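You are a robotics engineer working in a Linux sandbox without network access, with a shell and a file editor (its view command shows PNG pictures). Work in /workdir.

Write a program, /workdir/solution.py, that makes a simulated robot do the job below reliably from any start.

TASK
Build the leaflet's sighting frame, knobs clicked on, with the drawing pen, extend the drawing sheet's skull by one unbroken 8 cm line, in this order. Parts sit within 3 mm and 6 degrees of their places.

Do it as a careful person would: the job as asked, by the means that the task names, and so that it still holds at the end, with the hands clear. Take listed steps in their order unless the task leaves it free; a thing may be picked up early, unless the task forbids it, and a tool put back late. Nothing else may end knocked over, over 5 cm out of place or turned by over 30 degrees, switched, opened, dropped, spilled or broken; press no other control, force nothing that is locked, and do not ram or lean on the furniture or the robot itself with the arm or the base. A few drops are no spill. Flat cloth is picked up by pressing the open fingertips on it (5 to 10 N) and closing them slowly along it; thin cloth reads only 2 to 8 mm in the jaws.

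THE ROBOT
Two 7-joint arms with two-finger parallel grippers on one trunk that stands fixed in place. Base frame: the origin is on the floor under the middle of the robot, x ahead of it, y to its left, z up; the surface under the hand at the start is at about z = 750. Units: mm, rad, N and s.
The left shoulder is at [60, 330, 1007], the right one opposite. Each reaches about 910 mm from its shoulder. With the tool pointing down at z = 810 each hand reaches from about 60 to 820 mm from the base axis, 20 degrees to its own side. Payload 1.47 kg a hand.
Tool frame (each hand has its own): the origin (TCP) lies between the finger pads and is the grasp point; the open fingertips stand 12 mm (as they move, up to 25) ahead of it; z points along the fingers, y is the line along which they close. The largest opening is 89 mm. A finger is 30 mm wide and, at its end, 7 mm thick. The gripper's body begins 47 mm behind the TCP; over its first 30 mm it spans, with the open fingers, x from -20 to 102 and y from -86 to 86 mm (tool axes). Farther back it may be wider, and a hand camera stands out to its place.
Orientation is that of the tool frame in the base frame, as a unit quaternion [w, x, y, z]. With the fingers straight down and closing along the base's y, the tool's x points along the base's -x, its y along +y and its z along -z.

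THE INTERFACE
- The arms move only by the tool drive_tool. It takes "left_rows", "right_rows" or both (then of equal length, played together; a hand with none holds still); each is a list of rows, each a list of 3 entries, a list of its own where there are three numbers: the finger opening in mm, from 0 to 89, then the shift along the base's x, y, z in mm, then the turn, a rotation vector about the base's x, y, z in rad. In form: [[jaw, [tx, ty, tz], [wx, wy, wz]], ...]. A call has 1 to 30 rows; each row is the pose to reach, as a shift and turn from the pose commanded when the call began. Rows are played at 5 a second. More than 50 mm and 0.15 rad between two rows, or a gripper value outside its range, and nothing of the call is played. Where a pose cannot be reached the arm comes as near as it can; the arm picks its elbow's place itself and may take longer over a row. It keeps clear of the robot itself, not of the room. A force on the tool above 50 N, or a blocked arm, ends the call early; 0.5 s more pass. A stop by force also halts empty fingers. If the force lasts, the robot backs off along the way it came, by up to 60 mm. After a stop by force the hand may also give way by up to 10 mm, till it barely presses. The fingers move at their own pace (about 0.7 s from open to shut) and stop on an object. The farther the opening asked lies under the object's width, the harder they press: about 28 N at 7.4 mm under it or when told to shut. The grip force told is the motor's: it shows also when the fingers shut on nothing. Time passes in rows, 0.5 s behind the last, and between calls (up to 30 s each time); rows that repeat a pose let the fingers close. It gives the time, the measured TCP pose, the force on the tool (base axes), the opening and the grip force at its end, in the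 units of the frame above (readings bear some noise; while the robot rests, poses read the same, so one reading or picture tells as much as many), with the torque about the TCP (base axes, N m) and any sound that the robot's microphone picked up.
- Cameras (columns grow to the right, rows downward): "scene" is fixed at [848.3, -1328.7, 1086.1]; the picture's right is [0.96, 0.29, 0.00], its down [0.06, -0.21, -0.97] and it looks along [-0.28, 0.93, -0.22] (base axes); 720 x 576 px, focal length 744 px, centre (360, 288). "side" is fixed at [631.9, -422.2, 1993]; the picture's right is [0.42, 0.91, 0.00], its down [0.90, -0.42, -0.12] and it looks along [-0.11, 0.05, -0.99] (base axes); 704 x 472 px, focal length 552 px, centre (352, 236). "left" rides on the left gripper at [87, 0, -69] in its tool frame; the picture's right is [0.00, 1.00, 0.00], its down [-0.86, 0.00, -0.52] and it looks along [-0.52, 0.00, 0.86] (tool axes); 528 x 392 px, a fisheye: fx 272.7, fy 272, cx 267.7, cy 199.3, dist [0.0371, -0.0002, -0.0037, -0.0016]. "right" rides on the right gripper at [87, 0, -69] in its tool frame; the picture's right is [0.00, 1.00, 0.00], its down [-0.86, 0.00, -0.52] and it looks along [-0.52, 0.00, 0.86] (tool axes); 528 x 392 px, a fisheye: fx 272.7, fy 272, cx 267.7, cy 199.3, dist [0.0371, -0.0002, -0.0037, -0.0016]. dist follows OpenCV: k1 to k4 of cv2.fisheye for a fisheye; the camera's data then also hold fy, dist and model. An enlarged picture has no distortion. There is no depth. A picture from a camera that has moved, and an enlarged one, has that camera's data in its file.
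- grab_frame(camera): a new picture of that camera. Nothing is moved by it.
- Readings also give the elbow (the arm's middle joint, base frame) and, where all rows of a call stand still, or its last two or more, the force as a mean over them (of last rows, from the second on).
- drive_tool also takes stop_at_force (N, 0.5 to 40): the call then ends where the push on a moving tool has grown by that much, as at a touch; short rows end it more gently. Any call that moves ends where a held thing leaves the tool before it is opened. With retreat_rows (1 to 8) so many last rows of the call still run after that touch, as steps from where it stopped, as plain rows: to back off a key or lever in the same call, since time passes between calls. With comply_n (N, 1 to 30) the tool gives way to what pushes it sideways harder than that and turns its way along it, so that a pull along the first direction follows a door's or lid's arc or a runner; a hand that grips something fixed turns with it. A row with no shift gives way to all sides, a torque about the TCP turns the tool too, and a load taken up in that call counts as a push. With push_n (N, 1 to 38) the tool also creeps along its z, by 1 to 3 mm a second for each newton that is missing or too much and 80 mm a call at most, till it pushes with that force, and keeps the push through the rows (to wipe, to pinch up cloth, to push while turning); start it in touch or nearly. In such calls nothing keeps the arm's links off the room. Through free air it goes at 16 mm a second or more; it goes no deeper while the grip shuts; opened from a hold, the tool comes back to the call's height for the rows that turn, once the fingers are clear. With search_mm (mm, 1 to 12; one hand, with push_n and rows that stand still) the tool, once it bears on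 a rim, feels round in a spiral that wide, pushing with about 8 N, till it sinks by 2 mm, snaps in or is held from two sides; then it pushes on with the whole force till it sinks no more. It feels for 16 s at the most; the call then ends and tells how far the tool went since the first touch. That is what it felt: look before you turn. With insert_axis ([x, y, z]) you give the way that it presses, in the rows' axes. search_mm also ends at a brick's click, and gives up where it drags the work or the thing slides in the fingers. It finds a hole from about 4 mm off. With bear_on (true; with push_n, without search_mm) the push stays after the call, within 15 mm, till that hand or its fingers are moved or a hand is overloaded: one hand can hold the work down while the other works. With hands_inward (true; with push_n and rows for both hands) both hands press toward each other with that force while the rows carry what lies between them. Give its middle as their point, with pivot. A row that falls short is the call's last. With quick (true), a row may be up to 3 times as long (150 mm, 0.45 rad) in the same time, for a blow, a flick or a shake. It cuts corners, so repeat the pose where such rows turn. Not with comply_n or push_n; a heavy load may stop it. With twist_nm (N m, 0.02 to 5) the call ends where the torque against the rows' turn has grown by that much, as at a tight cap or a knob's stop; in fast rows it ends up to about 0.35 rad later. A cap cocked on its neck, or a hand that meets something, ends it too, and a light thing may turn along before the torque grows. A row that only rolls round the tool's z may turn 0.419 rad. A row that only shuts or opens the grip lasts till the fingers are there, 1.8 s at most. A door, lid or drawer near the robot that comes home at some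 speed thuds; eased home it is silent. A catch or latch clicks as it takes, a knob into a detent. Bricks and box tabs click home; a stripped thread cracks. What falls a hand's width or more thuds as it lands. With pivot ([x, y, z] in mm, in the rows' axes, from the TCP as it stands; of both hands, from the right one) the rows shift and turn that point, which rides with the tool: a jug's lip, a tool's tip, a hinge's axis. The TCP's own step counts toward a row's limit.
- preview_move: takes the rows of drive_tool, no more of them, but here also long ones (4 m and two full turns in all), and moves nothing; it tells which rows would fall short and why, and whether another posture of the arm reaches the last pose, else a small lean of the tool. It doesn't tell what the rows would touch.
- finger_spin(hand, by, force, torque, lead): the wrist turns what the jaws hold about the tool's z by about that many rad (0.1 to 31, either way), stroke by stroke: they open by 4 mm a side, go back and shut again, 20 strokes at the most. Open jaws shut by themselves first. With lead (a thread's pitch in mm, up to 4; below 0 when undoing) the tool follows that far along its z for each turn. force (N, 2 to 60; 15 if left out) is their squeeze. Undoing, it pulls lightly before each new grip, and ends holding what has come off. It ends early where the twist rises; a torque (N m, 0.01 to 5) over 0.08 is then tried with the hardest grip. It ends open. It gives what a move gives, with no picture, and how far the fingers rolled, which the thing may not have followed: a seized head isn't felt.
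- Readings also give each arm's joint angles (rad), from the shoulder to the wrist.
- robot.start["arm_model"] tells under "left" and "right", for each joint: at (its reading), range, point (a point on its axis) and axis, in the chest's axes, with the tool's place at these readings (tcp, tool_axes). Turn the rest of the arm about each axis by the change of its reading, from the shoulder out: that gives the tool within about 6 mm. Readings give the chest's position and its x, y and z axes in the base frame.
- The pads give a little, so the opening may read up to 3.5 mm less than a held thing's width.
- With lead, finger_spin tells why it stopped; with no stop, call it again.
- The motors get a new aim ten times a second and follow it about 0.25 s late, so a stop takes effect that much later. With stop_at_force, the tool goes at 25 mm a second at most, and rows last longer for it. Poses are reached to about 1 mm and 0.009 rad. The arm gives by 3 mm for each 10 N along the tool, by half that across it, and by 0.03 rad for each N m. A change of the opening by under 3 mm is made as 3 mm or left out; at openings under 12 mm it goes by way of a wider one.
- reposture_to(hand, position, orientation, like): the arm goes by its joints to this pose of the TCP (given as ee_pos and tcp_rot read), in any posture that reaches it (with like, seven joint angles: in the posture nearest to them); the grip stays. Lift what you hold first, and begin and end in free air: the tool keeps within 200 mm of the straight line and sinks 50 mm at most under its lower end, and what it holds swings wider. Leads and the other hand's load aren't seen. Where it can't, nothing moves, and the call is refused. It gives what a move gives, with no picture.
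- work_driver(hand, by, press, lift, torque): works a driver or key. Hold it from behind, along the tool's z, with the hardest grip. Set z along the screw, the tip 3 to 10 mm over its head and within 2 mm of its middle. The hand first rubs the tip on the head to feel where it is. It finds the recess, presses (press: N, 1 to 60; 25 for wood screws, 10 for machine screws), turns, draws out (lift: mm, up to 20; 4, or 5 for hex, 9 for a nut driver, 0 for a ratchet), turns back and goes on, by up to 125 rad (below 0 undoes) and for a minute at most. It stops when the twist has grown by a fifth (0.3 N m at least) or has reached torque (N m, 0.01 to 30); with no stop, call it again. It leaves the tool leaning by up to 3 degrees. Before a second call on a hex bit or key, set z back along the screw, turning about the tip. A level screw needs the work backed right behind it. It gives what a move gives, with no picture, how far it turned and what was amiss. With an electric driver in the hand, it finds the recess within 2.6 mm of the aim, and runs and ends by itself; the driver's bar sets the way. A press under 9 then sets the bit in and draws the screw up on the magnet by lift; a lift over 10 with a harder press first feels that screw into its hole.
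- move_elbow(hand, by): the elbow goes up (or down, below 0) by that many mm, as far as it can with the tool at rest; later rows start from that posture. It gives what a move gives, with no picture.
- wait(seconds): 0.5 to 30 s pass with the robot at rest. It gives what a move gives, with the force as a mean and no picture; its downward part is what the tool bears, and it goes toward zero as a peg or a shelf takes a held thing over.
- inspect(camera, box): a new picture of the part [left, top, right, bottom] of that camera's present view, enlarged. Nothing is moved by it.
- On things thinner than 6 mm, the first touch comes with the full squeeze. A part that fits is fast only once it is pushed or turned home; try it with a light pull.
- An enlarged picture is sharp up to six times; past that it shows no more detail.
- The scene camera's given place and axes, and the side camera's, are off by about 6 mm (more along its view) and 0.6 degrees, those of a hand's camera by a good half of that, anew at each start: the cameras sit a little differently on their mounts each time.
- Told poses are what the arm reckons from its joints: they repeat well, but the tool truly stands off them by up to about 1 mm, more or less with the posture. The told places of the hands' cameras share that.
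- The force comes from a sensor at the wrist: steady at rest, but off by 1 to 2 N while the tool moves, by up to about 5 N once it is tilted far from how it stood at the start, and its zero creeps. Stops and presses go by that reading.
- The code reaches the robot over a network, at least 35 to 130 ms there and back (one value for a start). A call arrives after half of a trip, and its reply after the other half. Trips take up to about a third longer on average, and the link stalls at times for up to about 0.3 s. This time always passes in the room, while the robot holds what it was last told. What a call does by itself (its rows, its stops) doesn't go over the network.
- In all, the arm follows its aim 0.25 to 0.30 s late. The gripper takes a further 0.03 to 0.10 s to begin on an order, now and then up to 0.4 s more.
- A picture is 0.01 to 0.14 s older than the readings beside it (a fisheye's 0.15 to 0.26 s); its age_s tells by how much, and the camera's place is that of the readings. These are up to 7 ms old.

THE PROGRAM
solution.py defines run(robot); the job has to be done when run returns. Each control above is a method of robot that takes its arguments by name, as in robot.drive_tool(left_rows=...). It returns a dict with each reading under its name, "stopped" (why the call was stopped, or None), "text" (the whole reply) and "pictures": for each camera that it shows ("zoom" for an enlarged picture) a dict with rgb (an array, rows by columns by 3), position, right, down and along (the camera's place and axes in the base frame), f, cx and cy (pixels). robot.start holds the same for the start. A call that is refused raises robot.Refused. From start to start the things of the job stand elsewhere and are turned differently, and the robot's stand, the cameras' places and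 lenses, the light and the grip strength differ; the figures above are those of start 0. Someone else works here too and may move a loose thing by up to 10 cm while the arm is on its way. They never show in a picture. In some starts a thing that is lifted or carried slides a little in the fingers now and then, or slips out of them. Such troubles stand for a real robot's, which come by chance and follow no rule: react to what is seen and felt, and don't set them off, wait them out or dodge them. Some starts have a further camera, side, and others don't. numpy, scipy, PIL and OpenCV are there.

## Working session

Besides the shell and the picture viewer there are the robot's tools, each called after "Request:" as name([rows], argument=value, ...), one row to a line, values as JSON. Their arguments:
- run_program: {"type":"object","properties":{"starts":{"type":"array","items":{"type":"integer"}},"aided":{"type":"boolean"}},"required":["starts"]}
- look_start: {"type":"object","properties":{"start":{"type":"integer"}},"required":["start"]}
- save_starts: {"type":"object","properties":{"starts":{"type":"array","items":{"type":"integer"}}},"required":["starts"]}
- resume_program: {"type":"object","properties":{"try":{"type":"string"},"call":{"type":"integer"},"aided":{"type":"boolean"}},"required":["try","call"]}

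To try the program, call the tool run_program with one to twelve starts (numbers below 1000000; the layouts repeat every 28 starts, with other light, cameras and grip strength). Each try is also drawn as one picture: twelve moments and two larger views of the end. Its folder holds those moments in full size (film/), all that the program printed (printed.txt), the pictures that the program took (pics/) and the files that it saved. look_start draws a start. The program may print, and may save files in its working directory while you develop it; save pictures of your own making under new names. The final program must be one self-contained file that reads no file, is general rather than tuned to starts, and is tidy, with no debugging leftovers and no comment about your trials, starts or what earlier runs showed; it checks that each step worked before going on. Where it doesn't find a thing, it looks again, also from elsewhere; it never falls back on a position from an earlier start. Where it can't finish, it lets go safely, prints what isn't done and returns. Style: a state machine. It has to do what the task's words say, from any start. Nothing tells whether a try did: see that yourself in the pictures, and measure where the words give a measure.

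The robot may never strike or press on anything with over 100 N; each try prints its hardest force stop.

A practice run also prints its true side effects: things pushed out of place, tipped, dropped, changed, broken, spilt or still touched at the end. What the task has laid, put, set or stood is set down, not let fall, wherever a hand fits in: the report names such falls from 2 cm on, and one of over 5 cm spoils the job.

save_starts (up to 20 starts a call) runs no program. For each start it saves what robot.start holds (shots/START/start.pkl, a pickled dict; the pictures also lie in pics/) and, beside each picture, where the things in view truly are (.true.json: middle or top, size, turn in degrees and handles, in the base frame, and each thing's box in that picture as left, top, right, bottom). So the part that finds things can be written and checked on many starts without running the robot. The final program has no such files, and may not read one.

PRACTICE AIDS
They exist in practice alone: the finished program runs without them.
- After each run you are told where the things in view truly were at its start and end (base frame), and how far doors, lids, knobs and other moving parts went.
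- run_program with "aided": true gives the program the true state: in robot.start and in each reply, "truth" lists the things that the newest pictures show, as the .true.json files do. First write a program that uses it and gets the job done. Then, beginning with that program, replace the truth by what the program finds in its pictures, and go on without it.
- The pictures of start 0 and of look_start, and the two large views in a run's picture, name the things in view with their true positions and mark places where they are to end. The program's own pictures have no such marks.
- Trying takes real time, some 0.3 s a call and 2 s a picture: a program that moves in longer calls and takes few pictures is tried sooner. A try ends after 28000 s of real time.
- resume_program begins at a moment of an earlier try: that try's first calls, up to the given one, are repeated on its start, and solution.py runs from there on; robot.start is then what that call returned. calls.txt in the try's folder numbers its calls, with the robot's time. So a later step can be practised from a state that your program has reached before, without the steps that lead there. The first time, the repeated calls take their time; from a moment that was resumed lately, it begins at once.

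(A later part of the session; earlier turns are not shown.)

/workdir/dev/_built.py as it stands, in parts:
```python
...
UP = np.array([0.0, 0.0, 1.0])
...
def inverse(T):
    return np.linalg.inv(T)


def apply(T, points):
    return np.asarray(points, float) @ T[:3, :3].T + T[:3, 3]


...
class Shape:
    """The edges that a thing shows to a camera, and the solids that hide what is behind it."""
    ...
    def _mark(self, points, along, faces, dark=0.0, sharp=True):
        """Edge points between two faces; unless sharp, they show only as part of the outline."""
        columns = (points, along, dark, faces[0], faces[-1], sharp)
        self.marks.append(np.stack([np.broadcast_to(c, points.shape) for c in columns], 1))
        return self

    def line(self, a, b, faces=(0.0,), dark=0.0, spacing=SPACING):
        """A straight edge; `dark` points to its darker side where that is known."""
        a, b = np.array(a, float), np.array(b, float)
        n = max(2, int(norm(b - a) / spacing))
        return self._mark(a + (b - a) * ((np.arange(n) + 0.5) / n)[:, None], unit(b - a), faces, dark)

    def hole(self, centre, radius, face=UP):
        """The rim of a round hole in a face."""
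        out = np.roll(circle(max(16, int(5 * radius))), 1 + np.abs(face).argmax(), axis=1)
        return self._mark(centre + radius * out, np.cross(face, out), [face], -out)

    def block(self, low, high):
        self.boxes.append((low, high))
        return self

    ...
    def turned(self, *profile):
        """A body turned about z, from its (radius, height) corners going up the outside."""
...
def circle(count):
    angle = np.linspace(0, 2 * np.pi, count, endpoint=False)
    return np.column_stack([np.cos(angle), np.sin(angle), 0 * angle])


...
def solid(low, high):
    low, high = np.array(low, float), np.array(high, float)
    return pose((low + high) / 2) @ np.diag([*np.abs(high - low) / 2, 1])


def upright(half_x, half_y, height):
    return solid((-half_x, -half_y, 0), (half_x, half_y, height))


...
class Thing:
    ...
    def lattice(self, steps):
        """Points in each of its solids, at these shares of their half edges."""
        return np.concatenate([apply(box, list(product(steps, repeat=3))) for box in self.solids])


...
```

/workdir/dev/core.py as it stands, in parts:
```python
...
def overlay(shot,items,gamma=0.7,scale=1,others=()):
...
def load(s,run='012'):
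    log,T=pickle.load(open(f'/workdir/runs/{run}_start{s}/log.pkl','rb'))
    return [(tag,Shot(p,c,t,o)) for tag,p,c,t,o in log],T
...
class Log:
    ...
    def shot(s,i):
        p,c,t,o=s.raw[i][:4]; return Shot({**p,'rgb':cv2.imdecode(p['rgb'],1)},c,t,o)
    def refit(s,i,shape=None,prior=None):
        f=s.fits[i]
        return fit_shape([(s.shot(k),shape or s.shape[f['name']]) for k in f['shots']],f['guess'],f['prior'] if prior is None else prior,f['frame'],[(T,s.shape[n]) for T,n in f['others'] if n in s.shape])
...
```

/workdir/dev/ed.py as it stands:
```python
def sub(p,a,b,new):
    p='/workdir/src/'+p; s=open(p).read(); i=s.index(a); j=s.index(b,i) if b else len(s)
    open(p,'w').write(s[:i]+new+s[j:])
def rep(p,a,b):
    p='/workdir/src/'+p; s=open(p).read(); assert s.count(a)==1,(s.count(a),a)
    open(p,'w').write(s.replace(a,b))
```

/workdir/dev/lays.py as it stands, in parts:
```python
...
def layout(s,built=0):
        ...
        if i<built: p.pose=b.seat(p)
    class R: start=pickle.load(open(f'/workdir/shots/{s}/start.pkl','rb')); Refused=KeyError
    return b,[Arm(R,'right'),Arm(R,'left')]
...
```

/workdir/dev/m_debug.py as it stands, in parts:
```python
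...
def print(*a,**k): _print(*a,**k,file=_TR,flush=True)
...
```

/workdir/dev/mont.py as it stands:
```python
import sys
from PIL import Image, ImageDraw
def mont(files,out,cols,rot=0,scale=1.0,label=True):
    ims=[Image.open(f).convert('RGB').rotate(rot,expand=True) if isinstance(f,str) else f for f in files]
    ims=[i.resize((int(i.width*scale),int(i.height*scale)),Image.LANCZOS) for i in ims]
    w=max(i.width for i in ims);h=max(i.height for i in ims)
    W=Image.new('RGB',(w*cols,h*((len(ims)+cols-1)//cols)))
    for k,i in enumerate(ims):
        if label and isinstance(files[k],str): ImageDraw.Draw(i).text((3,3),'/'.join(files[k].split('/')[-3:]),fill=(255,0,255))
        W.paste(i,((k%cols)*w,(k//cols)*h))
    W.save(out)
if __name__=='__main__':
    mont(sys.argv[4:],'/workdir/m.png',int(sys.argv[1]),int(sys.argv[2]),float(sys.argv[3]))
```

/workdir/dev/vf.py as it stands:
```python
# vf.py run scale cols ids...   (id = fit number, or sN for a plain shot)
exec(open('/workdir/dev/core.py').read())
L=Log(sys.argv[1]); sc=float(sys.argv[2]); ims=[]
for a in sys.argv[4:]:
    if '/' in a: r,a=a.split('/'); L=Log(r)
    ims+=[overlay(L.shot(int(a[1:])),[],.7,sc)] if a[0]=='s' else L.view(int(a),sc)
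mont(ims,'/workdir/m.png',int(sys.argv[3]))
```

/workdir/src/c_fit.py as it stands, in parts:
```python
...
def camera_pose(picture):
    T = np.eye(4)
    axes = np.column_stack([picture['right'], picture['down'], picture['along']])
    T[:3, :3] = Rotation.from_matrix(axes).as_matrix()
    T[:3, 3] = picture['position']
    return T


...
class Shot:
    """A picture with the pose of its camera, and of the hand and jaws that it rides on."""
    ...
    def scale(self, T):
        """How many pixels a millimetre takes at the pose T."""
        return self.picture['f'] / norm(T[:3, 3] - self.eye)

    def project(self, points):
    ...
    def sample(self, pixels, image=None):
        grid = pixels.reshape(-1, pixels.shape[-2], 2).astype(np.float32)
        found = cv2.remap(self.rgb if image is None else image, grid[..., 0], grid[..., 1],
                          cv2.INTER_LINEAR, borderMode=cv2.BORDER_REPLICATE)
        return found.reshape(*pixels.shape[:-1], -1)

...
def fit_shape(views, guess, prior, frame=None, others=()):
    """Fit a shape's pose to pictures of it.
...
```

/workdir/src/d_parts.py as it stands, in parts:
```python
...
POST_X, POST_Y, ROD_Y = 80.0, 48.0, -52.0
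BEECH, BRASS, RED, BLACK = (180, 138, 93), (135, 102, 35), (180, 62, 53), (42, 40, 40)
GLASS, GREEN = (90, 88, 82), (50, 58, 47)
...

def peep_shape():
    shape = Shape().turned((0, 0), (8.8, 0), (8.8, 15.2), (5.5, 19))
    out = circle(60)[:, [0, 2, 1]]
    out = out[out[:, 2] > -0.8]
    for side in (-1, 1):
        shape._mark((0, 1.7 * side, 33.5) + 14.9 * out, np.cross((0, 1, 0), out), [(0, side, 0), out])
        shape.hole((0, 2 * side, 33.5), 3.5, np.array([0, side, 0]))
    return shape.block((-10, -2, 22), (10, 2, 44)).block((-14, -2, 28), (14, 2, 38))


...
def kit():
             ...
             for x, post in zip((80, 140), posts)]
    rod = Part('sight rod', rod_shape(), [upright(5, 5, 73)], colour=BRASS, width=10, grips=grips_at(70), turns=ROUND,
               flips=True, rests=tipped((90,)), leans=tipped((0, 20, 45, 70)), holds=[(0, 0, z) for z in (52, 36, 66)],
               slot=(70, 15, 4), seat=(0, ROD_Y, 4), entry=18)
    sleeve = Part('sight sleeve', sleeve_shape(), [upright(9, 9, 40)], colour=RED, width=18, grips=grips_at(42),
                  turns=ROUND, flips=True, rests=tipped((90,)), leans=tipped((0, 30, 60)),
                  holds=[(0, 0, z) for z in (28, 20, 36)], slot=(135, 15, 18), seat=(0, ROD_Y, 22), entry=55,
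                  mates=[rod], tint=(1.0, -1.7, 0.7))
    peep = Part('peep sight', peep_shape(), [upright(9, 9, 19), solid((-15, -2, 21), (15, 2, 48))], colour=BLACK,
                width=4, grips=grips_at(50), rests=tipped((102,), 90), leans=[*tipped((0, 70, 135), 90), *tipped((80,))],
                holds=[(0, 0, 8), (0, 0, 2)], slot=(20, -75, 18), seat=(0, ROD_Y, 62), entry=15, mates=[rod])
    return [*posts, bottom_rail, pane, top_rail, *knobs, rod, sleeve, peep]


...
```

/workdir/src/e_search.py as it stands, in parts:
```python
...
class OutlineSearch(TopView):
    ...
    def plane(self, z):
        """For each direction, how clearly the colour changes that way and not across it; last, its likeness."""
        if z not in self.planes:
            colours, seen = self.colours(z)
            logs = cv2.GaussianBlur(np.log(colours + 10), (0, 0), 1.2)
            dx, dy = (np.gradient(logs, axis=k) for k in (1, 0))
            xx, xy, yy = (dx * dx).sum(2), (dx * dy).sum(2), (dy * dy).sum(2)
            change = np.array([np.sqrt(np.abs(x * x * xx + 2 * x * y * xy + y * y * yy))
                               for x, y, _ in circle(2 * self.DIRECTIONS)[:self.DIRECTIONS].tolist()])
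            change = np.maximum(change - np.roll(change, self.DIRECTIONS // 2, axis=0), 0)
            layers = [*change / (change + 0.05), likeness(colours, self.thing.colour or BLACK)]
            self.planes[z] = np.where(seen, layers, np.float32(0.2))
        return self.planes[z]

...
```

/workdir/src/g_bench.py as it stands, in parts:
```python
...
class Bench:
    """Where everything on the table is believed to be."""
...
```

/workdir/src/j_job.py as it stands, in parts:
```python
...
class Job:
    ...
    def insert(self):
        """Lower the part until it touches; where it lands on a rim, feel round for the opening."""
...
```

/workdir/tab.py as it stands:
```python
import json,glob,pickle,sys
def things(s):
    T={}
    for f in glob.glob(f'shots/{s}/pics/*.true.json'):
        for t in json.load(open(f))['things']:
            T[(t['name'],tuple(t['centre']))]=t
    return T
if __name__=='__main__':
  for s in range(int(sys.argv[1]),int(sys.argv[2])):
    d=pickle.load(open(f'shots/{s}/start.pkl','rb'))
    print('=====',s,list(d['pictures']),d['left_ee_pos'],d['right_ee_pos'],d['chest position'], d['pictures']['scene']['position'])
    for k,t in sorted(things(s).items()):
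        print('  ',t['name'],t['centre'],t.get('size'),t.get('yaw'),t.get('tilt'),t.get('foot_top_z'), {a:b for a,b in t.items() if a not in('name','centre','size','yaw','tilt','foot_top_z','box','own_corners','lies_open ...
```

```bash
cd /workdir && export OMP_NUM_THREADS=1 OPENBLAS_NUM_THREADS=1 && dev/pq 028_start17 556 800 | grep -v 'fit#.*\(board\|leaflet\)'| cut -c1-140 | head -70; python dev/vf.py 028_start17 0.8 3 270 306 307
```

```text
 == carry sight rod @556
 == align sight rod @561
 fit#323 sight rod s=0.59/0.6 d=[-4.3 0.3 -0.5] r=[-1 -38 -0] at=[347.6 -308.7 798.7]
 held moved [-6.3 0.4 -4.2] r=[-0 -35 -1] best=0.68
 fit#359 base s=0.69/0.5 d=[-0.3 -0.6 -0.4] r=[-0 2 0] at=[396.5 -297.5 749.6]
 == insert sight rod @565
 566 t1075 drive r n5 j0 [0.0 0.0 -23.0] {sf: 5} -> [331.9 -281.1 835.3] F[-1.9 -1.1 -0.1] w9.6 g28 STOP 3 (right) FORCE 
 567 t1092 drive r n2 j0 [0.0 0.0 0.0] {'push_n': 8, 'search_mm': 3, 'insert_axis': [0, 0, -1]} -> [333.5 -279.6 832.1] F[-2.6 -0.9 8.9] w9.
 569 t1094 drive r n4 j0 [0.0 0.0 -17.6] {sf: 5} -> [332.2 -280.5 831.8] F[-1.7 -1.2 1.2] w9.6 g28 STOP 2 (right) FORCE 
 570 t1111 drive r n2 j0 [0.0 0.0 0.0] {'push_n': 8, 'search_mm': 3, 'insert_axis': [0, 0, -1]} -> [333.3 -280.0 828.2] F[-3.0 -1.1 6.5] w9.
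 572 t1113 drive r n3 j0 [0.0 0.0 -13.7] {sf: 5} -> [331.9 -280.8 827.7] F[-2.0 -1.0 0.6] w9.6 g27 STOP 2 (right) FORCE 
 !! TROUBLE the sight rod stops 9 mm short of its seat
 == recover sight rod @572
 == survey sight rod @573
 fit#365 base s=0.57/0.6 d=[0.5 2.5 0.3] r=[0 -0 3] at=[396.0 -297.6 750.3]
 == resume sight rod @588
 == use sight rod @588
 == carry sight rod @597
 == align sight rod @601
 fit#375 sight rod s=0.55/0.5 d=[-3.5 -0.1 -0.3] r=[0 -33 -0] at=[346.7 -308.1 797.7]
 held moved [-6.5 -0.0 -3.8] r=[1 -31 -1] best=0.70
 fit#411 base s=0.70/0.4 d=[0.0 0.3 -0.3] r=[0 1 -2] at=[396.8 -297.5 749.7]
 == insert sight rod @605
 606 t1176 drive r n5 j0 [0.0 0.0 -23.0] {sf: 5} -> [331.9 -281.0 828.6] F[-1.8 -1.0 0.7] w9.6 g28 STOP 3 (right) FORCE 
 607 t1193 drive r n2 j0 [0.0 0.0 0.0] {'push_n': 8, 'search_mm': 3, 'insert_axis': [0, 0, -1]} -> [331.2 -278.0 825.1] F[-3.6 -1.0 10.3] w9
 609 t1195 drive r n4 j0 [0.0 0.0 -17.3] {sf: 5} -> [332.2 -280.6 824.7] F[-1.9 -0.6 1.1] w9.6 g28 STOP 2 (right) FORCE 
 610 t1212 drive r n2 j0 [0.0 0.0 0.0] {'push_n': 8, 'search_mm': 3, 'insert_axis': [0, 0, -1]} -> [332.1 -279.0 821.2] F[-3.2 -1.1 7.2] w9.
 612 t1214 drive r n3 j0 [0.0 0.0 -13.4] {sf: 5} -> [332.3 -279.8 821.5] F[-1.6 -0.5 1.2] w9.6 g27 STOP 2 (right) FORCE 
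 !! TROUBLE the sight rod stops 10 mm short of its seat
 == recover sight rod @612
 == survey sight rod @613
 == resume sight rod @628
 == use sight rod @628
 == lay sight rod @637
 fit#427 sight rod s=0.48/0.4 d=[-0.1 0.3 -0.8] r=[-1 -12 0] at=[419.0 460.2 785.4]
 held moved [-0.7 0.4 -1.0] r=[-1 28 0] best=0.38
 645 t1281 drive r n7 j0 [0.0 0.0 -31.0] {sf: 3} -> [420.1 432.2 799.5] F[0.5 -0.4 0.1] w9.6 g28 
 == choose sight rod @647
 way seat left cost 0.8 lean 0.25 from [420 460 750] tilt 0 to [345 -304 754] 1s
 posture differs [-0.50 0.01 -0.30 1.63 0.24 1.35 2.12] [-0.80 0.02 0.00 1.62 0.23 1.36 2.13]
 == approach sight rod @657
 fit#462 sight rod s=0.72/1.0 d=[-0.7 1.4 0.0] r=[5 -1 -0] at=[420.5 461.5 750.0]
 == grasp sight rod @662
 665 t1319 drive l n4 j24 [-7.0 7.0 -38.8] {sf: 4} -> [420.1 461.9 820.1] F[0.0 0.3 -0.3] w23.6 g0 
 == lift sight rod @666
 == use sight rod @667
 == carry sight rod @667
 posture differs [-0.12 -0.00 0.26 1.82 -0.17 1.36 1.65] [0.13 -0.01 0.00 1.83 -0.17 1.36 1.65]
 == align sight rod @677
 fit#463 sight rod s=0.81/0.4 d=[0.2 -0.0 -0.2] r=[-1 0 -0] at=[344.7 -303.8 794.3]
 held moved [0.3 -0.0 -0.3] r=[-1 -0 -0] best=0.82
 fit#469 base s=0.63/0.3 d=[-1.0 0.1 0.6] r=[0 -0 9] at=[396.7 -296.5 750.6]
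 == insert sight rod @681
 682 t1343 drive l n5 j0 [0.0 0.0 -23.0] {sf: 5} -> [345.9 -303.7 824.7] F[0.1 0.2 -0.4] w10.0 g28 STOP 5 (left) FORCE 
 == release sight rod @682
 == check sight rod @684
 fit#470 sight rod s=0.73/0.8 d=[-0.2 0.6 0.8] r=[-1 0 0] at=[345.0 -303.0 754.8]
 == choose sight rod @686
 way seat left cost 2.4 lean 0.25 from [436 -88 768] tilt 0 to [345 -304 772] 1s
 == approach sight sleeve @686
 fit#471 sight sleeve s=0.59/1.0 d=[-1.3 0.1 1.0] r=[0 -0 -0] at=[434.5 -88.2 769.0]
 == grasp sight sleeve @694
 697 t1364 drive l n4 j32 [-9.9 0.2 -38.8] {sf: 4} -> [434.1 -88.3 809.9] F[0.1 -0.2 -0.3] w32.4 g0 
 == lift sight sleeve @698
 == use sight sleeve @699
 == carry sight sleeve @699
 700 t1369 drive l n6 j23 [-0.0 0.2 160.0] -> [434.0 -88.1 1000.4] F[-0.1 0.1 -0.5] w22.8 g0 {'heard': 'thud'}
 ** DROPPED sight sleeve [434.1 -88.1 1000.1]
 !! TROUBLE the sight sleeve slipped out of the fingers
 == recover sight sleeve @702
```

View /workdir/m.png

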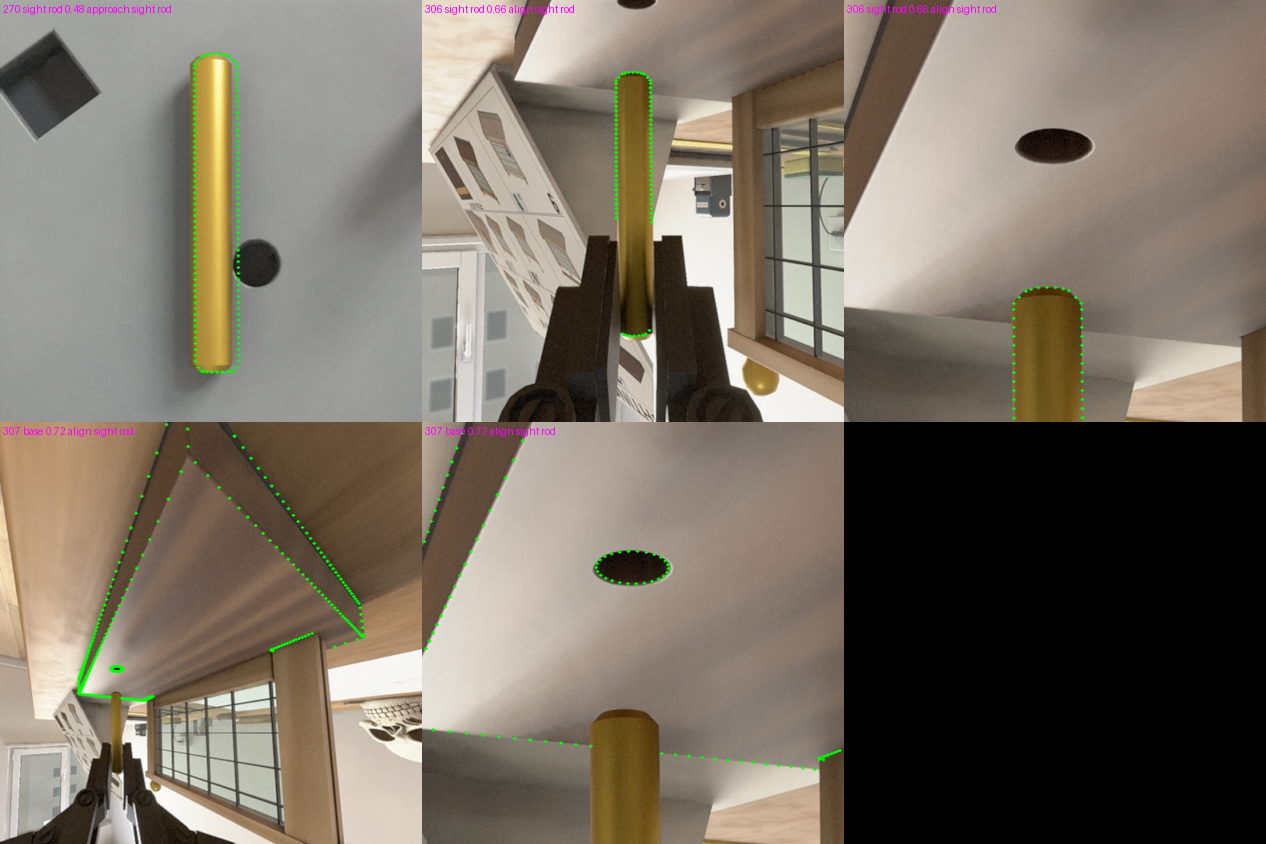

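```bash
cd /workdir && export OMP_NUM_THREADS=1 OPENBLAS_NUM_THREADS=1 && cat > /tmp/r1.py <<'E'
exec(open('/workdir/dev/core.py').read())
rows=[]
for r in ('028_start15','028_start17','028_start4','028_start14','028_start16','028_start3'):
    L=Log(r)
    for i,f in enumerate(L.fits):
        if f['name']!='sight rod' or f['support']<0.45 or not (f['state'].startswith(('approach','check')) or f['state'].startswith('align') and len(f['shots'])==2): continue
        out=[]
        for R in (4.8,4.9,5.0,5.1):
            sh=Shape().turned((0, 0), (R-1.4, 0), (R, 1.6), (R, 71.4), (R-1.4, 73), (0, 73))
            g=L.refit(i,sh); d=inverse(f['frame'] if f['frame'] is not None else f['guess'])[:3,:3]@(apply(g.pose,[0,0,36])-apply(f['guess'],[0,0,36]))
            out.append('%.2f [%4.1f %4.1f]'%(g.support,d[0],d[2]))
        print(r[-2:],i,f['state'][:5],*out,sep='  ')
E
python /tmp/r1.py; dev/pq 028_start17 775 1100 | grep -v 'fit#.*\(board\|leaflet\|base\)'| cut -c1-140 | head -60
```

```text
15  185  appro  0.62 [-1.4  0.2]  0.74 [ 0.9  0.7]  0.79 [ 1.6 -0.1]  0.71 [ 2.3 -0.9]
15  205  appro  0.57 [ 0.3  0.1]  0.59 [-0.8  1.1]  0.62 [ 0.1  0.0]  0.59 [ 0.9 -1.0]
15  241  align  0.76 [ 3.5 -2.3]  0.67 [ 1.6 -1.9]  0.62 [-0.0  0.0]  0.56 [-1.7  2.0]
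15  243  check  0.73 [-0.8  6.3]  0.75 [-0.5  3.4]  0.76 [ 0.1  0.3]  0.75 [ 0.5 -2.6]
17  250  appro  0.63 [-2.3  0.1]  0.75 [-0.1  0.6]  0.78 [ 0.7 -0.2]  0.68 [ 1.3 -0.9]
17  270  appro  0.51 [ 2.9 -0.2]  0.48 [-0.2  0.1]  0.48 [-0.2 -0.0]  0.46 [-0.3 -0.1]
17  306  align  0.64 [ 0.2 -0.4]  0.66 [ 0.2 -0.3]  0.66 [ 0.1 -0.1]  0.63 [ 0.1  0.1]
17  358  align  0.71 [ 0.4 -6.1]  0.69 [-0.3 -4.3]  0.68 [-0.4 -4.1]  0.65 [-0.4 -3.8]
17  410  align  0.70 [-0.8 -5.9]  0.72 [-1.6 -4.0]  0.70 [-1.7 -3.7]  0.68 [-1.7 -3.4]
17  462  appro  0.53 [-2.8 -0.0]  0.64 [-1.0  0.6]  0.72 [-0.8  0.0]  0.65 [-0.5 -0.7]
17  468  align  0.82 [ 2.7 -2.6]  0.83 [ 1.4 -1.4]  0.82 [ 0.1 -0.1]  0.82 [-1.2  1.1]
17  470  check  0.69 [ 0.9  6.4]  0.72 [ 0.3  3.6]  0.73 [-0.2  0.8]  0.74 [-0.8 -2.0]
 == recover peep sight @778
 == survey peep sight @781
 == resume peep sight @796
 == choose peep sight @796
 == search peep sight @796
 guess#521 r150 ev=0.48 s=0.59 v=1.0 tone=0.51 at=[287.2 -53.5 756.7] tilt=84 true [288.0, -53.0, 758.0] tilt 102
 guess#522 r150 ev=0.41 s=0.48 v=1.0 tone=0.57 at=[286.6 -39.3 768.2] tilt=142 true [288.0, -53.0, 758.0] tilt 102
 guess#523 r150 ev=0.40 s=0.40 v=0.8 tone=0.71 at=[499.3 -9.5 786.1] tilt=6 true [288.0, -53.0, 758.0] tilt 102
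 guess#524 r12 ev=0.35 s=0.51 v=0.9 tone=0.39 at=[289.4 -53.3 761.1] tilt=102 true [288.0, -53.0, 758.0] tilt 102
 guess#525 r12 ev=0.22 s=0.32 v=1.0 tone=0.39 at=[286.7 -54.5 753.4] tilt=76 true [288.0, -53.0, 758.0] tilt 102
 guess#526 r12 ev=0.14 s=0.17 v=1.0 tone=0.53 at=[485.9 -9.2 771.9] tilt=91 true [288.0, -53.0, 758.0] tilt 102
 guess#527 r150 ev=0.58 s=0.59 v=1.0 tone=0.69 at=[288.1 -55.9 762.2] tilt=89 true [288.0, -53.0, 758.0] tilt 102
 guess#528 r150 ev=0.41 s=0.42 v=1.0 tone=0.68 at=[289.2 -42.3 769.5] tilt=134 true [288.0, -53.0, 758.0] tilt 102
 guess#529 r150 ev=0.41 s=0.47 v=1.0 tone=0.58 at=[300.0 -60.1 778.6] tilt=77 true [288.0, -53.0, 758.0] tilt 102
 guess#530 r12 ev=0.33 s=0.45 v=1.0 tone=0.44 at=[289.0 -53.3 753.7] tilt=95 true [288.0, -53.0, 758.0] tilt 102
 guess#531 r150 ev=0.41 s=0.47 v=1.0 tone=0.56 at=[298.0 -37.7 769.3] tilt=144 true [288.0, -53.0, 758.0] tilt 102
 guess#532 r150 ev=0.39 s=0.53 v=1.0 tone=0.44 at=[287.5 -48.7 760.1] tilt=70 true [288.0, -53.0, 758.0] tilt 102
 guess#533 r150 ev=0.34 s=0.37 v=1.0 tone=0.62 at=[440.4 86.1 787.3] tilt=6 true [288.0, -53.0, 758.0] tilt 102
 guess#534 r12 ev=0.18 s=0.22 v=1.0 tone=0.53 at=[294.1 -38.6 764.5] tilt=4 true [288.0, -53.0, 758.0] tilt 102
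 guess#535 r12 ev=0.34 s=0.50 v=1.0 tone=0.39 at=[288.4 -54.3 757.3] tilt=100 true [288.0, -53.0, 758.0] tilt 102
 guess#536 r150 ev=0.34 s=0.41 v=1.0 tone=0.53 at=[748.6 -104.7 760.6] tilt=75 true [288.0, -53.0, 758.0] tilt 102
 guess#537 r150 ev=0.30 s=0.46 v=1.0 tone=0.35 at=[751.6 -115.9 773.5] tilt=15 true [288.0, -53.0, 758.0] tilt 102
 guess#538 r150 ev=0.30 s=0.37 v=1.0 tone=0.50 at=[743.2 -62.4 763.9] tilt=74 true [288.0, -53.0, 758.0] tilt 102
 guess#539 r150 ev=0.35 s=0.53 v=1.0 tone=0.37 at=[739.8 -10.1 767.0] tilt=4 true [288.0, -53.0, 758.0] tilt 102
 guess#540 r150 ev=0.34 s=0.48 v=1.0 tone=0.41 at=[741.9 -33.0 771.5] tilt=8 true [288.0, -53.0, 758.0] tilt 102
 guess#541 r150 ev=0.32 s=0.49 v=1.0 tone=0.34 at=[745.5 -65.8 758.9] tilt=79 true [288.0, -53.0, 758.0] tilt 102
 guess#542 r12 ev=0.23 s=0.38 v=1.0 tone=0.32 at=[734.7 -7.1 756.5] tilt=84 true [288.0, -53.0, 758.0] tilt 102
 posture differs [-0.52 0.03 -0.28 1.65 -0.09 1.38 1.82] [-0.80 0.03 0.00 1.65 -0.09 1.38 1.82]
 guess#546 r150 ev=0.34 s=0.37 v=0.9 tone=0.63 at=[515.1 229.1 759.9] tilt=82 true [288.0, -53.0, 758.0] tilt 102
 guess#547 r150 ev=0.31 s=0.31 v=1.0 tone=0.81 at=[263.8 220.6 772.3] tilt=4 true [288.0, -53.0, 758.0] tilt 102
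 guess#552 r150 ev=0.31 s=0.31 v=0.9 tone=0.73 at=[505.6 227.4 767.4] tilt=86 true [288.0, -53.0, 758.0] tilt 102
 guess#555 r150 ev=0.53 s=0.74 v=0.5 tone=0.69 at=[493.1 -82.9 778.4] tilt=145 true [288.0, -53.0, 758.0] tilt 102
 guess#556 r150 ev=0.48 s=0.48 v=0.7 tone=0.71 at=[486.9 -10.2 795.7] tilt=139 true [288.0, -53.0, 758.0] tilt 102
 guess#557 r150 ev=0.43 s=0.60 v=1.0 tone=0.42 at=[288.8 -55.5 755.0] tilt=100 true [288.0, -53.0, 758.0] tilt 102
 guess#558 r12 ev=0.14 s=0.16 v=1.0 tone=0.52 at=[497.8 -68.0 773.7] tilt=80 true [288.0, -53.0, 758.0] tilt 102
 guess#559 r12 ev=0.14 s=0.16 v=0.8 tone=0.55 at=[497.2 6.8 778.3] tilt=69 true [288.0, -53.0, 758.0] tilt 102
 guess#560 r12 ev=0.33 s=0.51 v=1.0 tone=0.34 at=[289.3 -52.8 759.0] tilt=102 true [288.0, -53.0, 758.0] tilt 102
 posture differs [0.83 -0.01 0.30 2.06 -0.13 1.05 -1.96] [1.13 -0.01 0.00 2.06 -0.14 1.05 -1.95]
 guess#561 r150 ev=0.58 s=0.58 v=1.0 tone=0.73 at=[288.6 -53.2 758.5] tilt=102 true [288.0, -53.0, 758.0] tilt 102
 guess#562 r150 ev=0.45 s=0.45 v=1.0 tone=0.69 at=[292.8 -41.8 776.8] tilt=0 true [288.0, -53.0, 758.0] tilt 102
 guess#563 r150 ev=0.36 s=0.44 v=1.0 tone=0.53 at=[294.6 -71.9 759.0] tilt=99 true [288.0, -53.0, 758.0] tilt 102
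 guess#564 r12 ev=0.27 s=0.43 v=1.0 tone=0.32 at=[289.0 -52.9 759.1] tilt=102 true [288.0, -53.0, 758.0] tilt 102
 guess#565 r150 ev=0.37 s=0.38 v=1.0 tone=0.66 at=[430.6 87.7 768.7] tilt=65 true [288.0, -53.0, 758.0] tilt 102
 guess#566 r150 ev=0.35 s=0.39 v=1.0 tone=0.60 at=[423.6 179.0 794.8] tilt=6 true [288.0, -53.0, 758.0] tilt 102
 guess#568 r12 ev=0.16 s=0.18 v=1.0 tone=0.61 at=[437.9 86.8 772.8] tilt=82 true [288.0, -53.0, 758.0] tilt 102
 guess#569 r12 ev=0.12 s=0.15 v=1.0 tone=0.54 at=[427.5 177.0 775.5] tilt=77 true [288.0, -53.0, 758.0] tilt 102
 guess#570 r12 ev=0.19 s=0.21 v=1.0 tone=0.61 at=[301.8 -36.4 762.5] tilt=72 true [288.0, -53.0, 758.0] tilt 102
 guess#571 r150 ev=0.31 s=0.39 v=1.0 tone=0.50 at=[742.9 -78.7 765.9] tilt=75 true [288.0, -53.0, 758.0] tilt 102
 guess#574 r12 ev=0.22 s=0.38 v=0.6 tone=0.43 at=[742.7 -76.0 767.2] tilt=94 true [288.0, -53.0, 758.0] tilt 102
 guess#575 r12 ev=0.17 s=0.22 v=1.0 tone=0.48 at=[516.3 -11.4 768.7] tilt=76 true [288.0, -53.0, 758.0] tilt 102
 guess#576 r12 ev=0.24 s=0.40 v=0.6 tone=0.42 at=[740.4 -42.3 760.2] tilt=83 true [288.0, -53.0, 758.0] tilt 102
 guess#577 r150 ev=0.31 s=0.48 v=0.5 tone=0.61 at=[511.7 188.2 786.0] tilt=16 true [288.0, -53.0, 758.0] tilt 102
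 guess#578 r150 ev=0.31 s=0.42 v=0.5 tone=0.67 at=[508.1 100.2 776.1] tilt=76 true [288.0, -53.0, 758.0] tilt 102
 guess#579 r150 ev=0.30 s=0.39 v=0.6 tone=0.64 at=[509.7 118.2 780.7] tilt=75 true [288.0, -53.0, 758.0] tilt 102
 guess#580 r12 ev=0.30 s=0.43 v=0.5 tone=0.61 at=[501.4 200.2 812.9] tilt=7 true [288.0, -53.0, 758.0] tilt 102
 guess#581 r12 ev=0.17 s=0.22 v=1.0 tone=0.46 at=[498.5 110.3 810.3] tilt=8 true [288.0, -53.0, 758.0] tilt 102
 guess#582 r12 ev=0.30 s=0.37 v=0.6 tone=0.59 at=[498.9 117.1 813.0] tilt=12 true [288.0, -53.0, 758.0] tilt 102
 guess#583 r150 ev=0.33 s=0.43 v=0.7 tone=0.49 at=[454.2 -328.2 809.9] tilt=80 true [288.0, -53.0, 758.0] tilt 102
 guess#584 r150 ev=0.32 s=0.41 v=0.9 tone=0.48 at=[455.9 -345.2 791.6] tilt=131 true [288.0, -53.0, 758.0] tilt 102
 guess#585 r150 ev=0.31 s=0.49 v=0.5 tone=0.63 at=[472.3 -348.1 772.6] tilt=128 true [288.0, -53.0, 758.0] tilt 102
```

```bash
cd /workdir && export OMP_NUM_THREADS=1 OPENBLAS_NUM_THREADS=1 && python dev/vf.py 028_start17 0.62 4 524 560 564 561; cat > /tmp/p1.py <<'E'
exec(open('/workdir/dev/core.py').read())
L=Log('028_start17'); P=Bench().parts[9]
for i in (524,560,564,561):
    f=L.fits[i]
    for k in f['shots']:
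        s=L.shot(k); c=s.sample(s.project(apply(f['pose'],P.lattice((-.5,0,.5))))[None])[0]; print(i,np.percentile(c,[25,50,75],axis=0).round().tolist())
E
python /tmp/p1.py
```

```text
524 [[89.0, 85.0, 84.0], [109.0, 105.0, 104.0], [120.0, 115.0, 114.0]]
524 [[58.0, 55.0, 55.0], [102.0, 98.0, 96.0], [143.0, 138.0, 133.0]]
560 [[97.0, 93.0, 92.0], [134.0, 129.0, 126.0], [156.0, 149.0, 147.0]]
560 [[55.0, 51.0, 49.0], [110.0, 105.0, 102.0], [148.0, 141.0, 135.0]]
564 [[95.0, 91.0, 90.0], [131.0, 125.0, 123.0], [155.0, 149.0, 146.0]]
564 [[59.0, 54.0, 52.0], [126.0, 119.0, 115.0], [162.0, 154.0, 149.0]]
561 [[54.0, 52.0, 51.0], [74.0, 71.0, 70.0], [78.0, 76.0, 75.0]]
561 [[63.0, 61.0, 61.0], [70.0, 67.0, 67.0], [76.0, 72.0, 71.0]]
```

View /workdir/m.png

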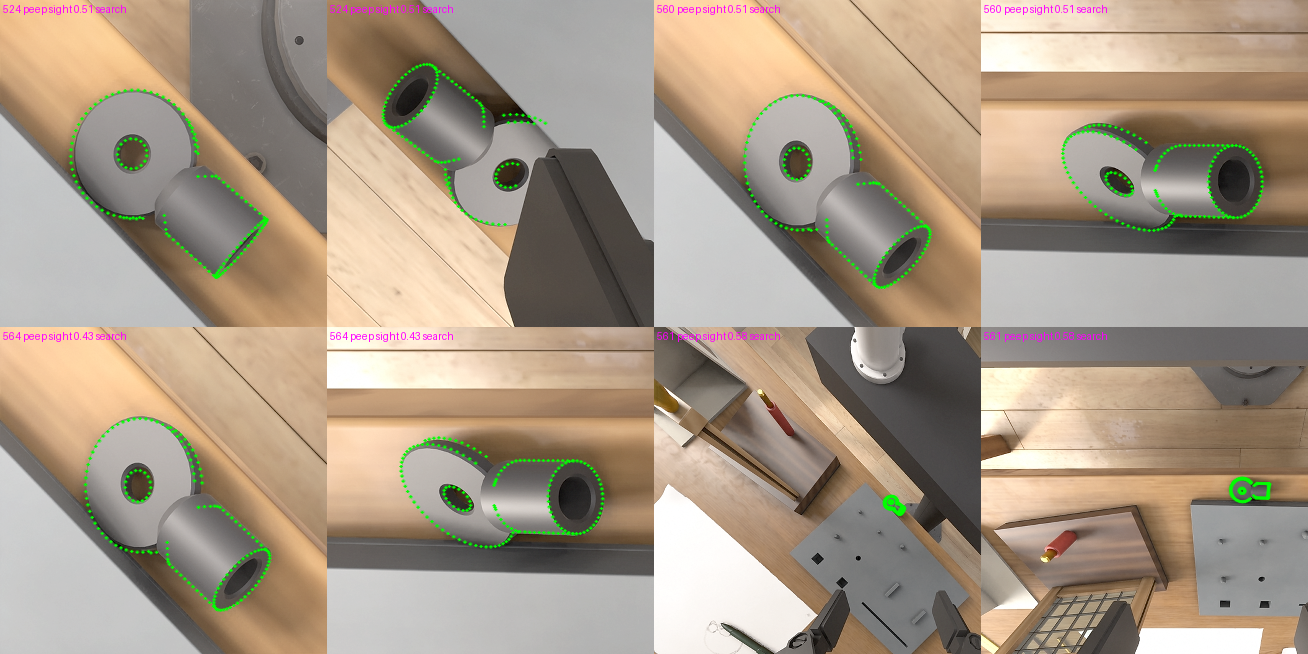

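```bash
cd /workdir && export OMP_NUM_THREADS=1 OPENBLAS_NUM_THREADS=1 && cat > /tmp/p2.py <<'E'
exec(open('/workdir/dev/core.py').read())
def mk(R=14.9,h=1.7,zc=33.5,r=3.5,hy=2.0,C=8.8,zt=15.2,c2=5.5,z2=19,b=5.3):
    shape = Shape().turned((0, 0), (C, 0), (C, zt), (c2, z2))
    out = circle(60)[:, [0, 2, 1]]
    out = out[out[:, 2] > -0.8]
    for side in (-1, 1):
        shape._mark((0, h * side, zc) + R * out, np.cross((0, 1, 0), out), [(0, side, 0), out])
        shape.hole((0, hy * side, zc), r, np.array([0, side, 0]))
    shape.hole((0,0,0),b,-UP)
    return shape.block((-10, -2, 22), (10, 2, 44)).block((-14, -2, 28), (14, 2, 38))
data=[]
for r in ('028_start17','028_start15'):
    L=Log(r)
    for i,f in enumerate(L.fits):
        if f['name']=='peep sight' and f['support']>0.42 and L.shot(f['shots'][0]).scale(f['pose'])>3.5 and (f['state']=='search' and f['pose'][0,3]<400 or f['state'][:5] in('appro','check') or len(f['shots'])==2 and f['state'][:5]=='align'):
            data.append(([L.shot(k) for k in f['shots']],f,[(T,L.shape[n]) for T,n in f['others'] if n in L.shape]))
print(len(data),[d[1]['state'][:5] for d in data])
def score(p):
    sh=mk(**p); return [fit_shape([(s,sh) for s in shots],f['pose'],np.minimum(f['prior'],(1,1,1,.03,.03,.03)),f['frame'],o).support for shots,f,o in data]
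p=dict(R=14.9,h=1.7,zc=33.5,r=3.5,hy=2.0,C=8.8,zt=15.2,c2=5.5,z2=19,b=5.3); best=score(p); print(np.round(best,2))
for step in (0.4,0.2):
    for k in p:
        for d in (step,-step):
            moved=False
            while True:
                q={**p,k:p[k]+d}; s=score(q)
                if np.mean(s)>np.mean(best)+0.001: p,best,moved=q,s,True
                else: break
            if moved: break
    print({k:round(v,2) for k,v in p.items()},np.round(best,2),flush=True)
E
time python /tmp/p2.py
```

```text
21 ['appro', 'searc', 'searc', 'searc', 'searc', 'searc', 'searc', 'searc', 'searc', 'searc', 'searc', 'searc', 'searc', 'appro', 'searc', 'searc', 'searc', 'searc', 'appro', 'align', 'check']
[0.48 0.49 0.45 0.5  0.47 0.42 0.49 0.46 0.43 0.44 0.49 0.49 0.53 0.47 0.44 0.44 0.44 0.51 0.51 0.89 0.61]
{'R': 14.5, 'h': 2.1, 'zc': 33.5, 'r': 4.3, 'hy': 1.2, 'C': 8.8, 'zt': 15.2, 'c2': 5.9, 'z2': 19, 'b': 5.7} [0.51 0.58 0.41 0.5  0.52 0.47 0.53 0.45 0.48 0.5  0.54 0.51 0.57 0.51 0.49 0.5  0.48 0.53 0.55 0.89 0.63]
{'R': 14.5, 'h': 2.1, 'zc': 33.7, 'r': 4.3, 'hy': 1.2, 'C': 9.0, 'zt': 15.2, 'c2': 5.9, 'z2': 19, 'b': 5.9} [0.56 0.52 0.49 0.57 0.58 0.45 0.55 0.42 0.51 0.52 0.52 0.55 0.56 0.6  0.55 0.55 0.54 0.54 0.62 0.88 0.63]
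real	1m1.578s
user	0m50.748s
sys	0m10.399s
```

```bash
cd /workdir && export OMP_NUM_THREADS=1 OPENBLAS_NUM_THREADS=1 && python - <<'E'
import sys; sys.path.insert(0,'dev')
from ed import *
sub('d_parts.py','def peep_shape','    return shape.block((-10','''def peep_shape():
    shape = Shape().turned((0, 0), (8.95, 0), (8.95, 15.2), (5.9, 19)).hole((0, 0, 0), 5.8, -UP)
    out = circle(60)[:, [0, 2, 1]]
    out = out[out[:, 2] > -0.8]
    for side in (-1, 1):
        shape._mark((0, 2 * side, 33.7) + 14.5 * out, np.cross((0, 1, 0), out), [(0, side, 0), out])
        shape.hole((0, 2 * side, 33.7), 4.2, np.array([0, side, 0]))
''')
E
cat > /tmp/p3.py <<'E'
exec(open('/workdir/dev/core.py').read())
L=Log('028_start17'); ims=[]
for i in (560,):
    f=L.fits[i]
    for k in f['shots']:
        s=L.shot(k); g=fit_shape([(s,L.shape['peep sight'])],f['pose'],(1,1,1,.03,.03,.03),f['frame']); print(g.support)
        ims.append(overlay(s,[(g.pose,L.shape['peep sight'],(0,255,0))],.8,1.7).crop((100,170,800,830)))
mont(ims,'/workdir/m.png',2)
E
python /tmp/p3.py
```

```text
0.6231326134174388
0.5602306019193267
```

View /workdir/m.png

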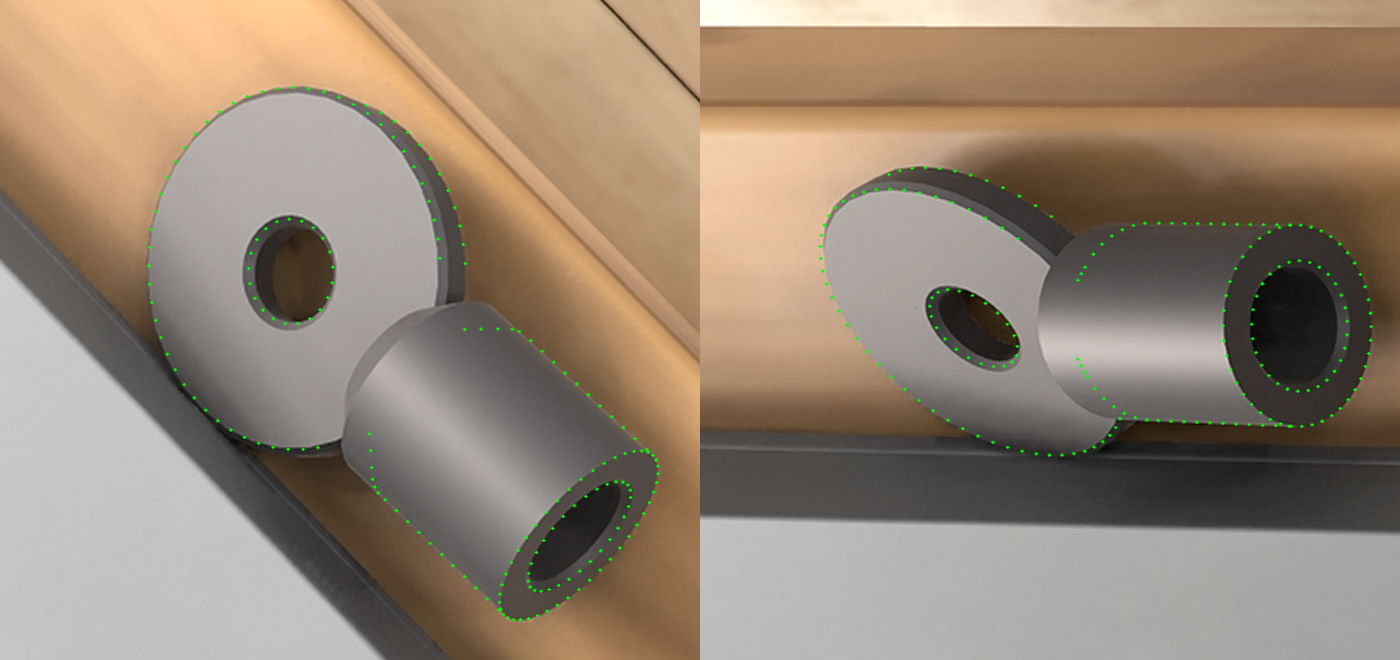

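```bash
cd /workdir && export OMP_NUM_THREADS=1 OPENBLAS_NUM_THREADS=1 && sed -i 's/^p=dict(R=.*b=5.3);/p=dict(R=14.6,h=2.0,zc=33.7,r=4.4,hy=2.0,C=8.95,zt=19.0,c2=5.9,z2=21.5,b=5.3);/' /tmp/p2.py && python /tmp/p2.py | tail -3
```

```text
[0.67 0.55 0.45 0.53 0.58 0.49 0.51 0.43 0.5  0.49 0.5  0.51 0.53 0.67 0.59 0.54 0.59 0.53 0.67 0.82 0.68]
{'R': 14.6, 'h': 2.0, 'zc': 34.1, 'r': 4.4, 'hy': 2.0, 'C': 8.95, 'zt': 19.0, 'c2': 6.3, 'z2': 21.5, 'b': 5.7} [0.66 0.54 0.47 0.59 0.62 0.47 0.52 0.44 0.51 0.53 0.47 0.54 0.55 0.66 0.58 0.55 0.6  0.52 0.68 0.82 0.69]
{'R': 14.4, 'h': 2.0, 'zc': 34.1, 'r': 4.4, 'hy': 2.0, 'C': 8.95, 'zt': 19.0, 'c2': 6.3, 'z2': 21.5, 'b': 5.9} [0.66 0.55 0.45 0.58 0.63 0.48 0.53 0.45 0.53 0.56 0.49 0.53 0.55 0.66 0.6  0.57 0.6  0.54 0.67 0.82 0.69]
```

```bash
cd /workdir && export OMP_NUM_THREADS=1 OPENBLAS_NUM_THREADS=1 && python - <<'E'
import sys; sys.path.insert(0,'dev')
from ed import *
rep('d_parts.py','(8.95, 15.2), (5.9, 19)).hole((0, 0, 0), 5.8, -UP)','(8.95, 19), (6.3, 21.5)).hole((0, 0, 0), 5.7, -UP)')
rep('d_parts.py','''33.7) + 14.5 * out''','''34) + 14.5 * out''')
rep('d_parts.py','''2 * side, 33.7), 4.2,''','''2 * side, 34), 4.4,''')
rep('d_parts.py','''BEECH, BRASS, RED, BLACK = (180, 138, 93), (135, 102, 35), (180, 62, 53), (42, 40, 40)''','''BEECH, BRASS, RED, STEEL = (180, 138, 93), (135, 102, 35), (180, 62, 53), (66, 63, 62)''')
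rep('d_parts.py','''[upright(9, 9, 19), solid((-15, -2, 21), (15, 2, 48))], colour=BLACK''','''[upright(9, 9, 20), solid((-15, -2, 21), (15, 2, 48))], colour=STEEL''')
rep('e_search.py','or BLACK','or STEEL')
E
python dev/evs.py a 9 | sed 's/peep sight//' & python - <<'E'
import sys; sys.path.insert(0,'/workdir')
import tab,numpy as np
T=tab.things(17); print([ (t['name']) for t in (T.values() if isinstance(T,dict) else T)])
E
wait
```

```text
['frame base', 'grooved post', 'grooved post', 'bottom rail', 'grid pane', 'top rail', 'sight rod', 'sight sleeve', 'peep sight', 'post knob', 'post knob', 'drawing pen', 'drawing sheet', 'frame board']
14  t 102 d123 | rank 0 ev 0.33 s 0.60 tone 0.48 err 1.7 tilt 96 | false 0.25 0.54 5s
15  t 99 d56 | rank 0 ev 0.52 s 0.52 tone 0.82 err 0.8 tilt 99 | false 0.40 0.66 6s
16  t 137 d212 | MISS nearest 61 | false 0.47 0.77 6s
17  t 0 d1 | rank 0 ev 0.55 s 0.55 tone 0.71 err 1.1 tilt 0 | false 0.30 0.52 6s
18  t 0 d0 | MISS nearest 96 | false 0.42 0.69 6s
19  t 102 d30 | rank 0 ev 0.47 s 0.47 tone 0.71 err 0.3 tilt 101 | false 0.32 0.79 6s
20  t 102 d78 | rank 0 ev 0.57 s 0.57 tone 0.78 err 0.9 tilt 101 | false 0.52 0.67 6s
21  t 0 d1 | rank 0 ev 0.59 s 0.59 tone 0.78 err 1.8 tilt 0 | false 0.34 0.72 5s
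22  t 102 d68 | rank 10 ev 0.31 s 0.44 tone 0.42 err 0.8 tilt 102 | false 0.40 0.86 6s
23  t 0 d2 | rank 0 ev 0.61 s 0.61 tone 0.78 err 0.6 tilt 0 | false 0.41 0.63 5s
24  t 102 d70 | rank 0 ev 0.46 s 0.49 tone 0.64 err 1.2 tilt 100 | false 0.40 0.59 6s
25  t 0 d1 | MISS nearest 7 | false 0.34 0.71 5s
```

```bash
cd /workdir && export OMP_NUM_THREADS=1 OPENBLAS_NUM_THREADS=1 && cat > /tmp/t1.py <<'E'
exec(open('/workdir/dev/core.py').read())
ims=[]
for s in (0,1,2,3,5,7,9,11,14,17,19,22,24,27,45,56):
    st=pickle.load(open(f'/workdir/shots/{s}/start.pkl','rb')); p=st['pictures']['right']
    sh=Shot(p,camera_pose(p),np.eye(4),80)
    X,Y=np.meshgrid(np.arange(150,400,1.),np.arange(0,-450,-2.))
    im=sh.sample(sh.project(np.dstack([X,Y,0*X+750]))).clip(0,255).astype(np.uint8).copy()
    for x in (200,250,300): cv2.line(im,(x-150,0),(x-150,225),(0,255,0),1)
    cv2.putText(im,str(s),(200,20),0,.7,(255,0,255),2); ims.append(Image.fromarray(im))
mont(ims,'/workdir/m.png',4)
E
python /tmp/t1.py
```

```text
(no output)
```

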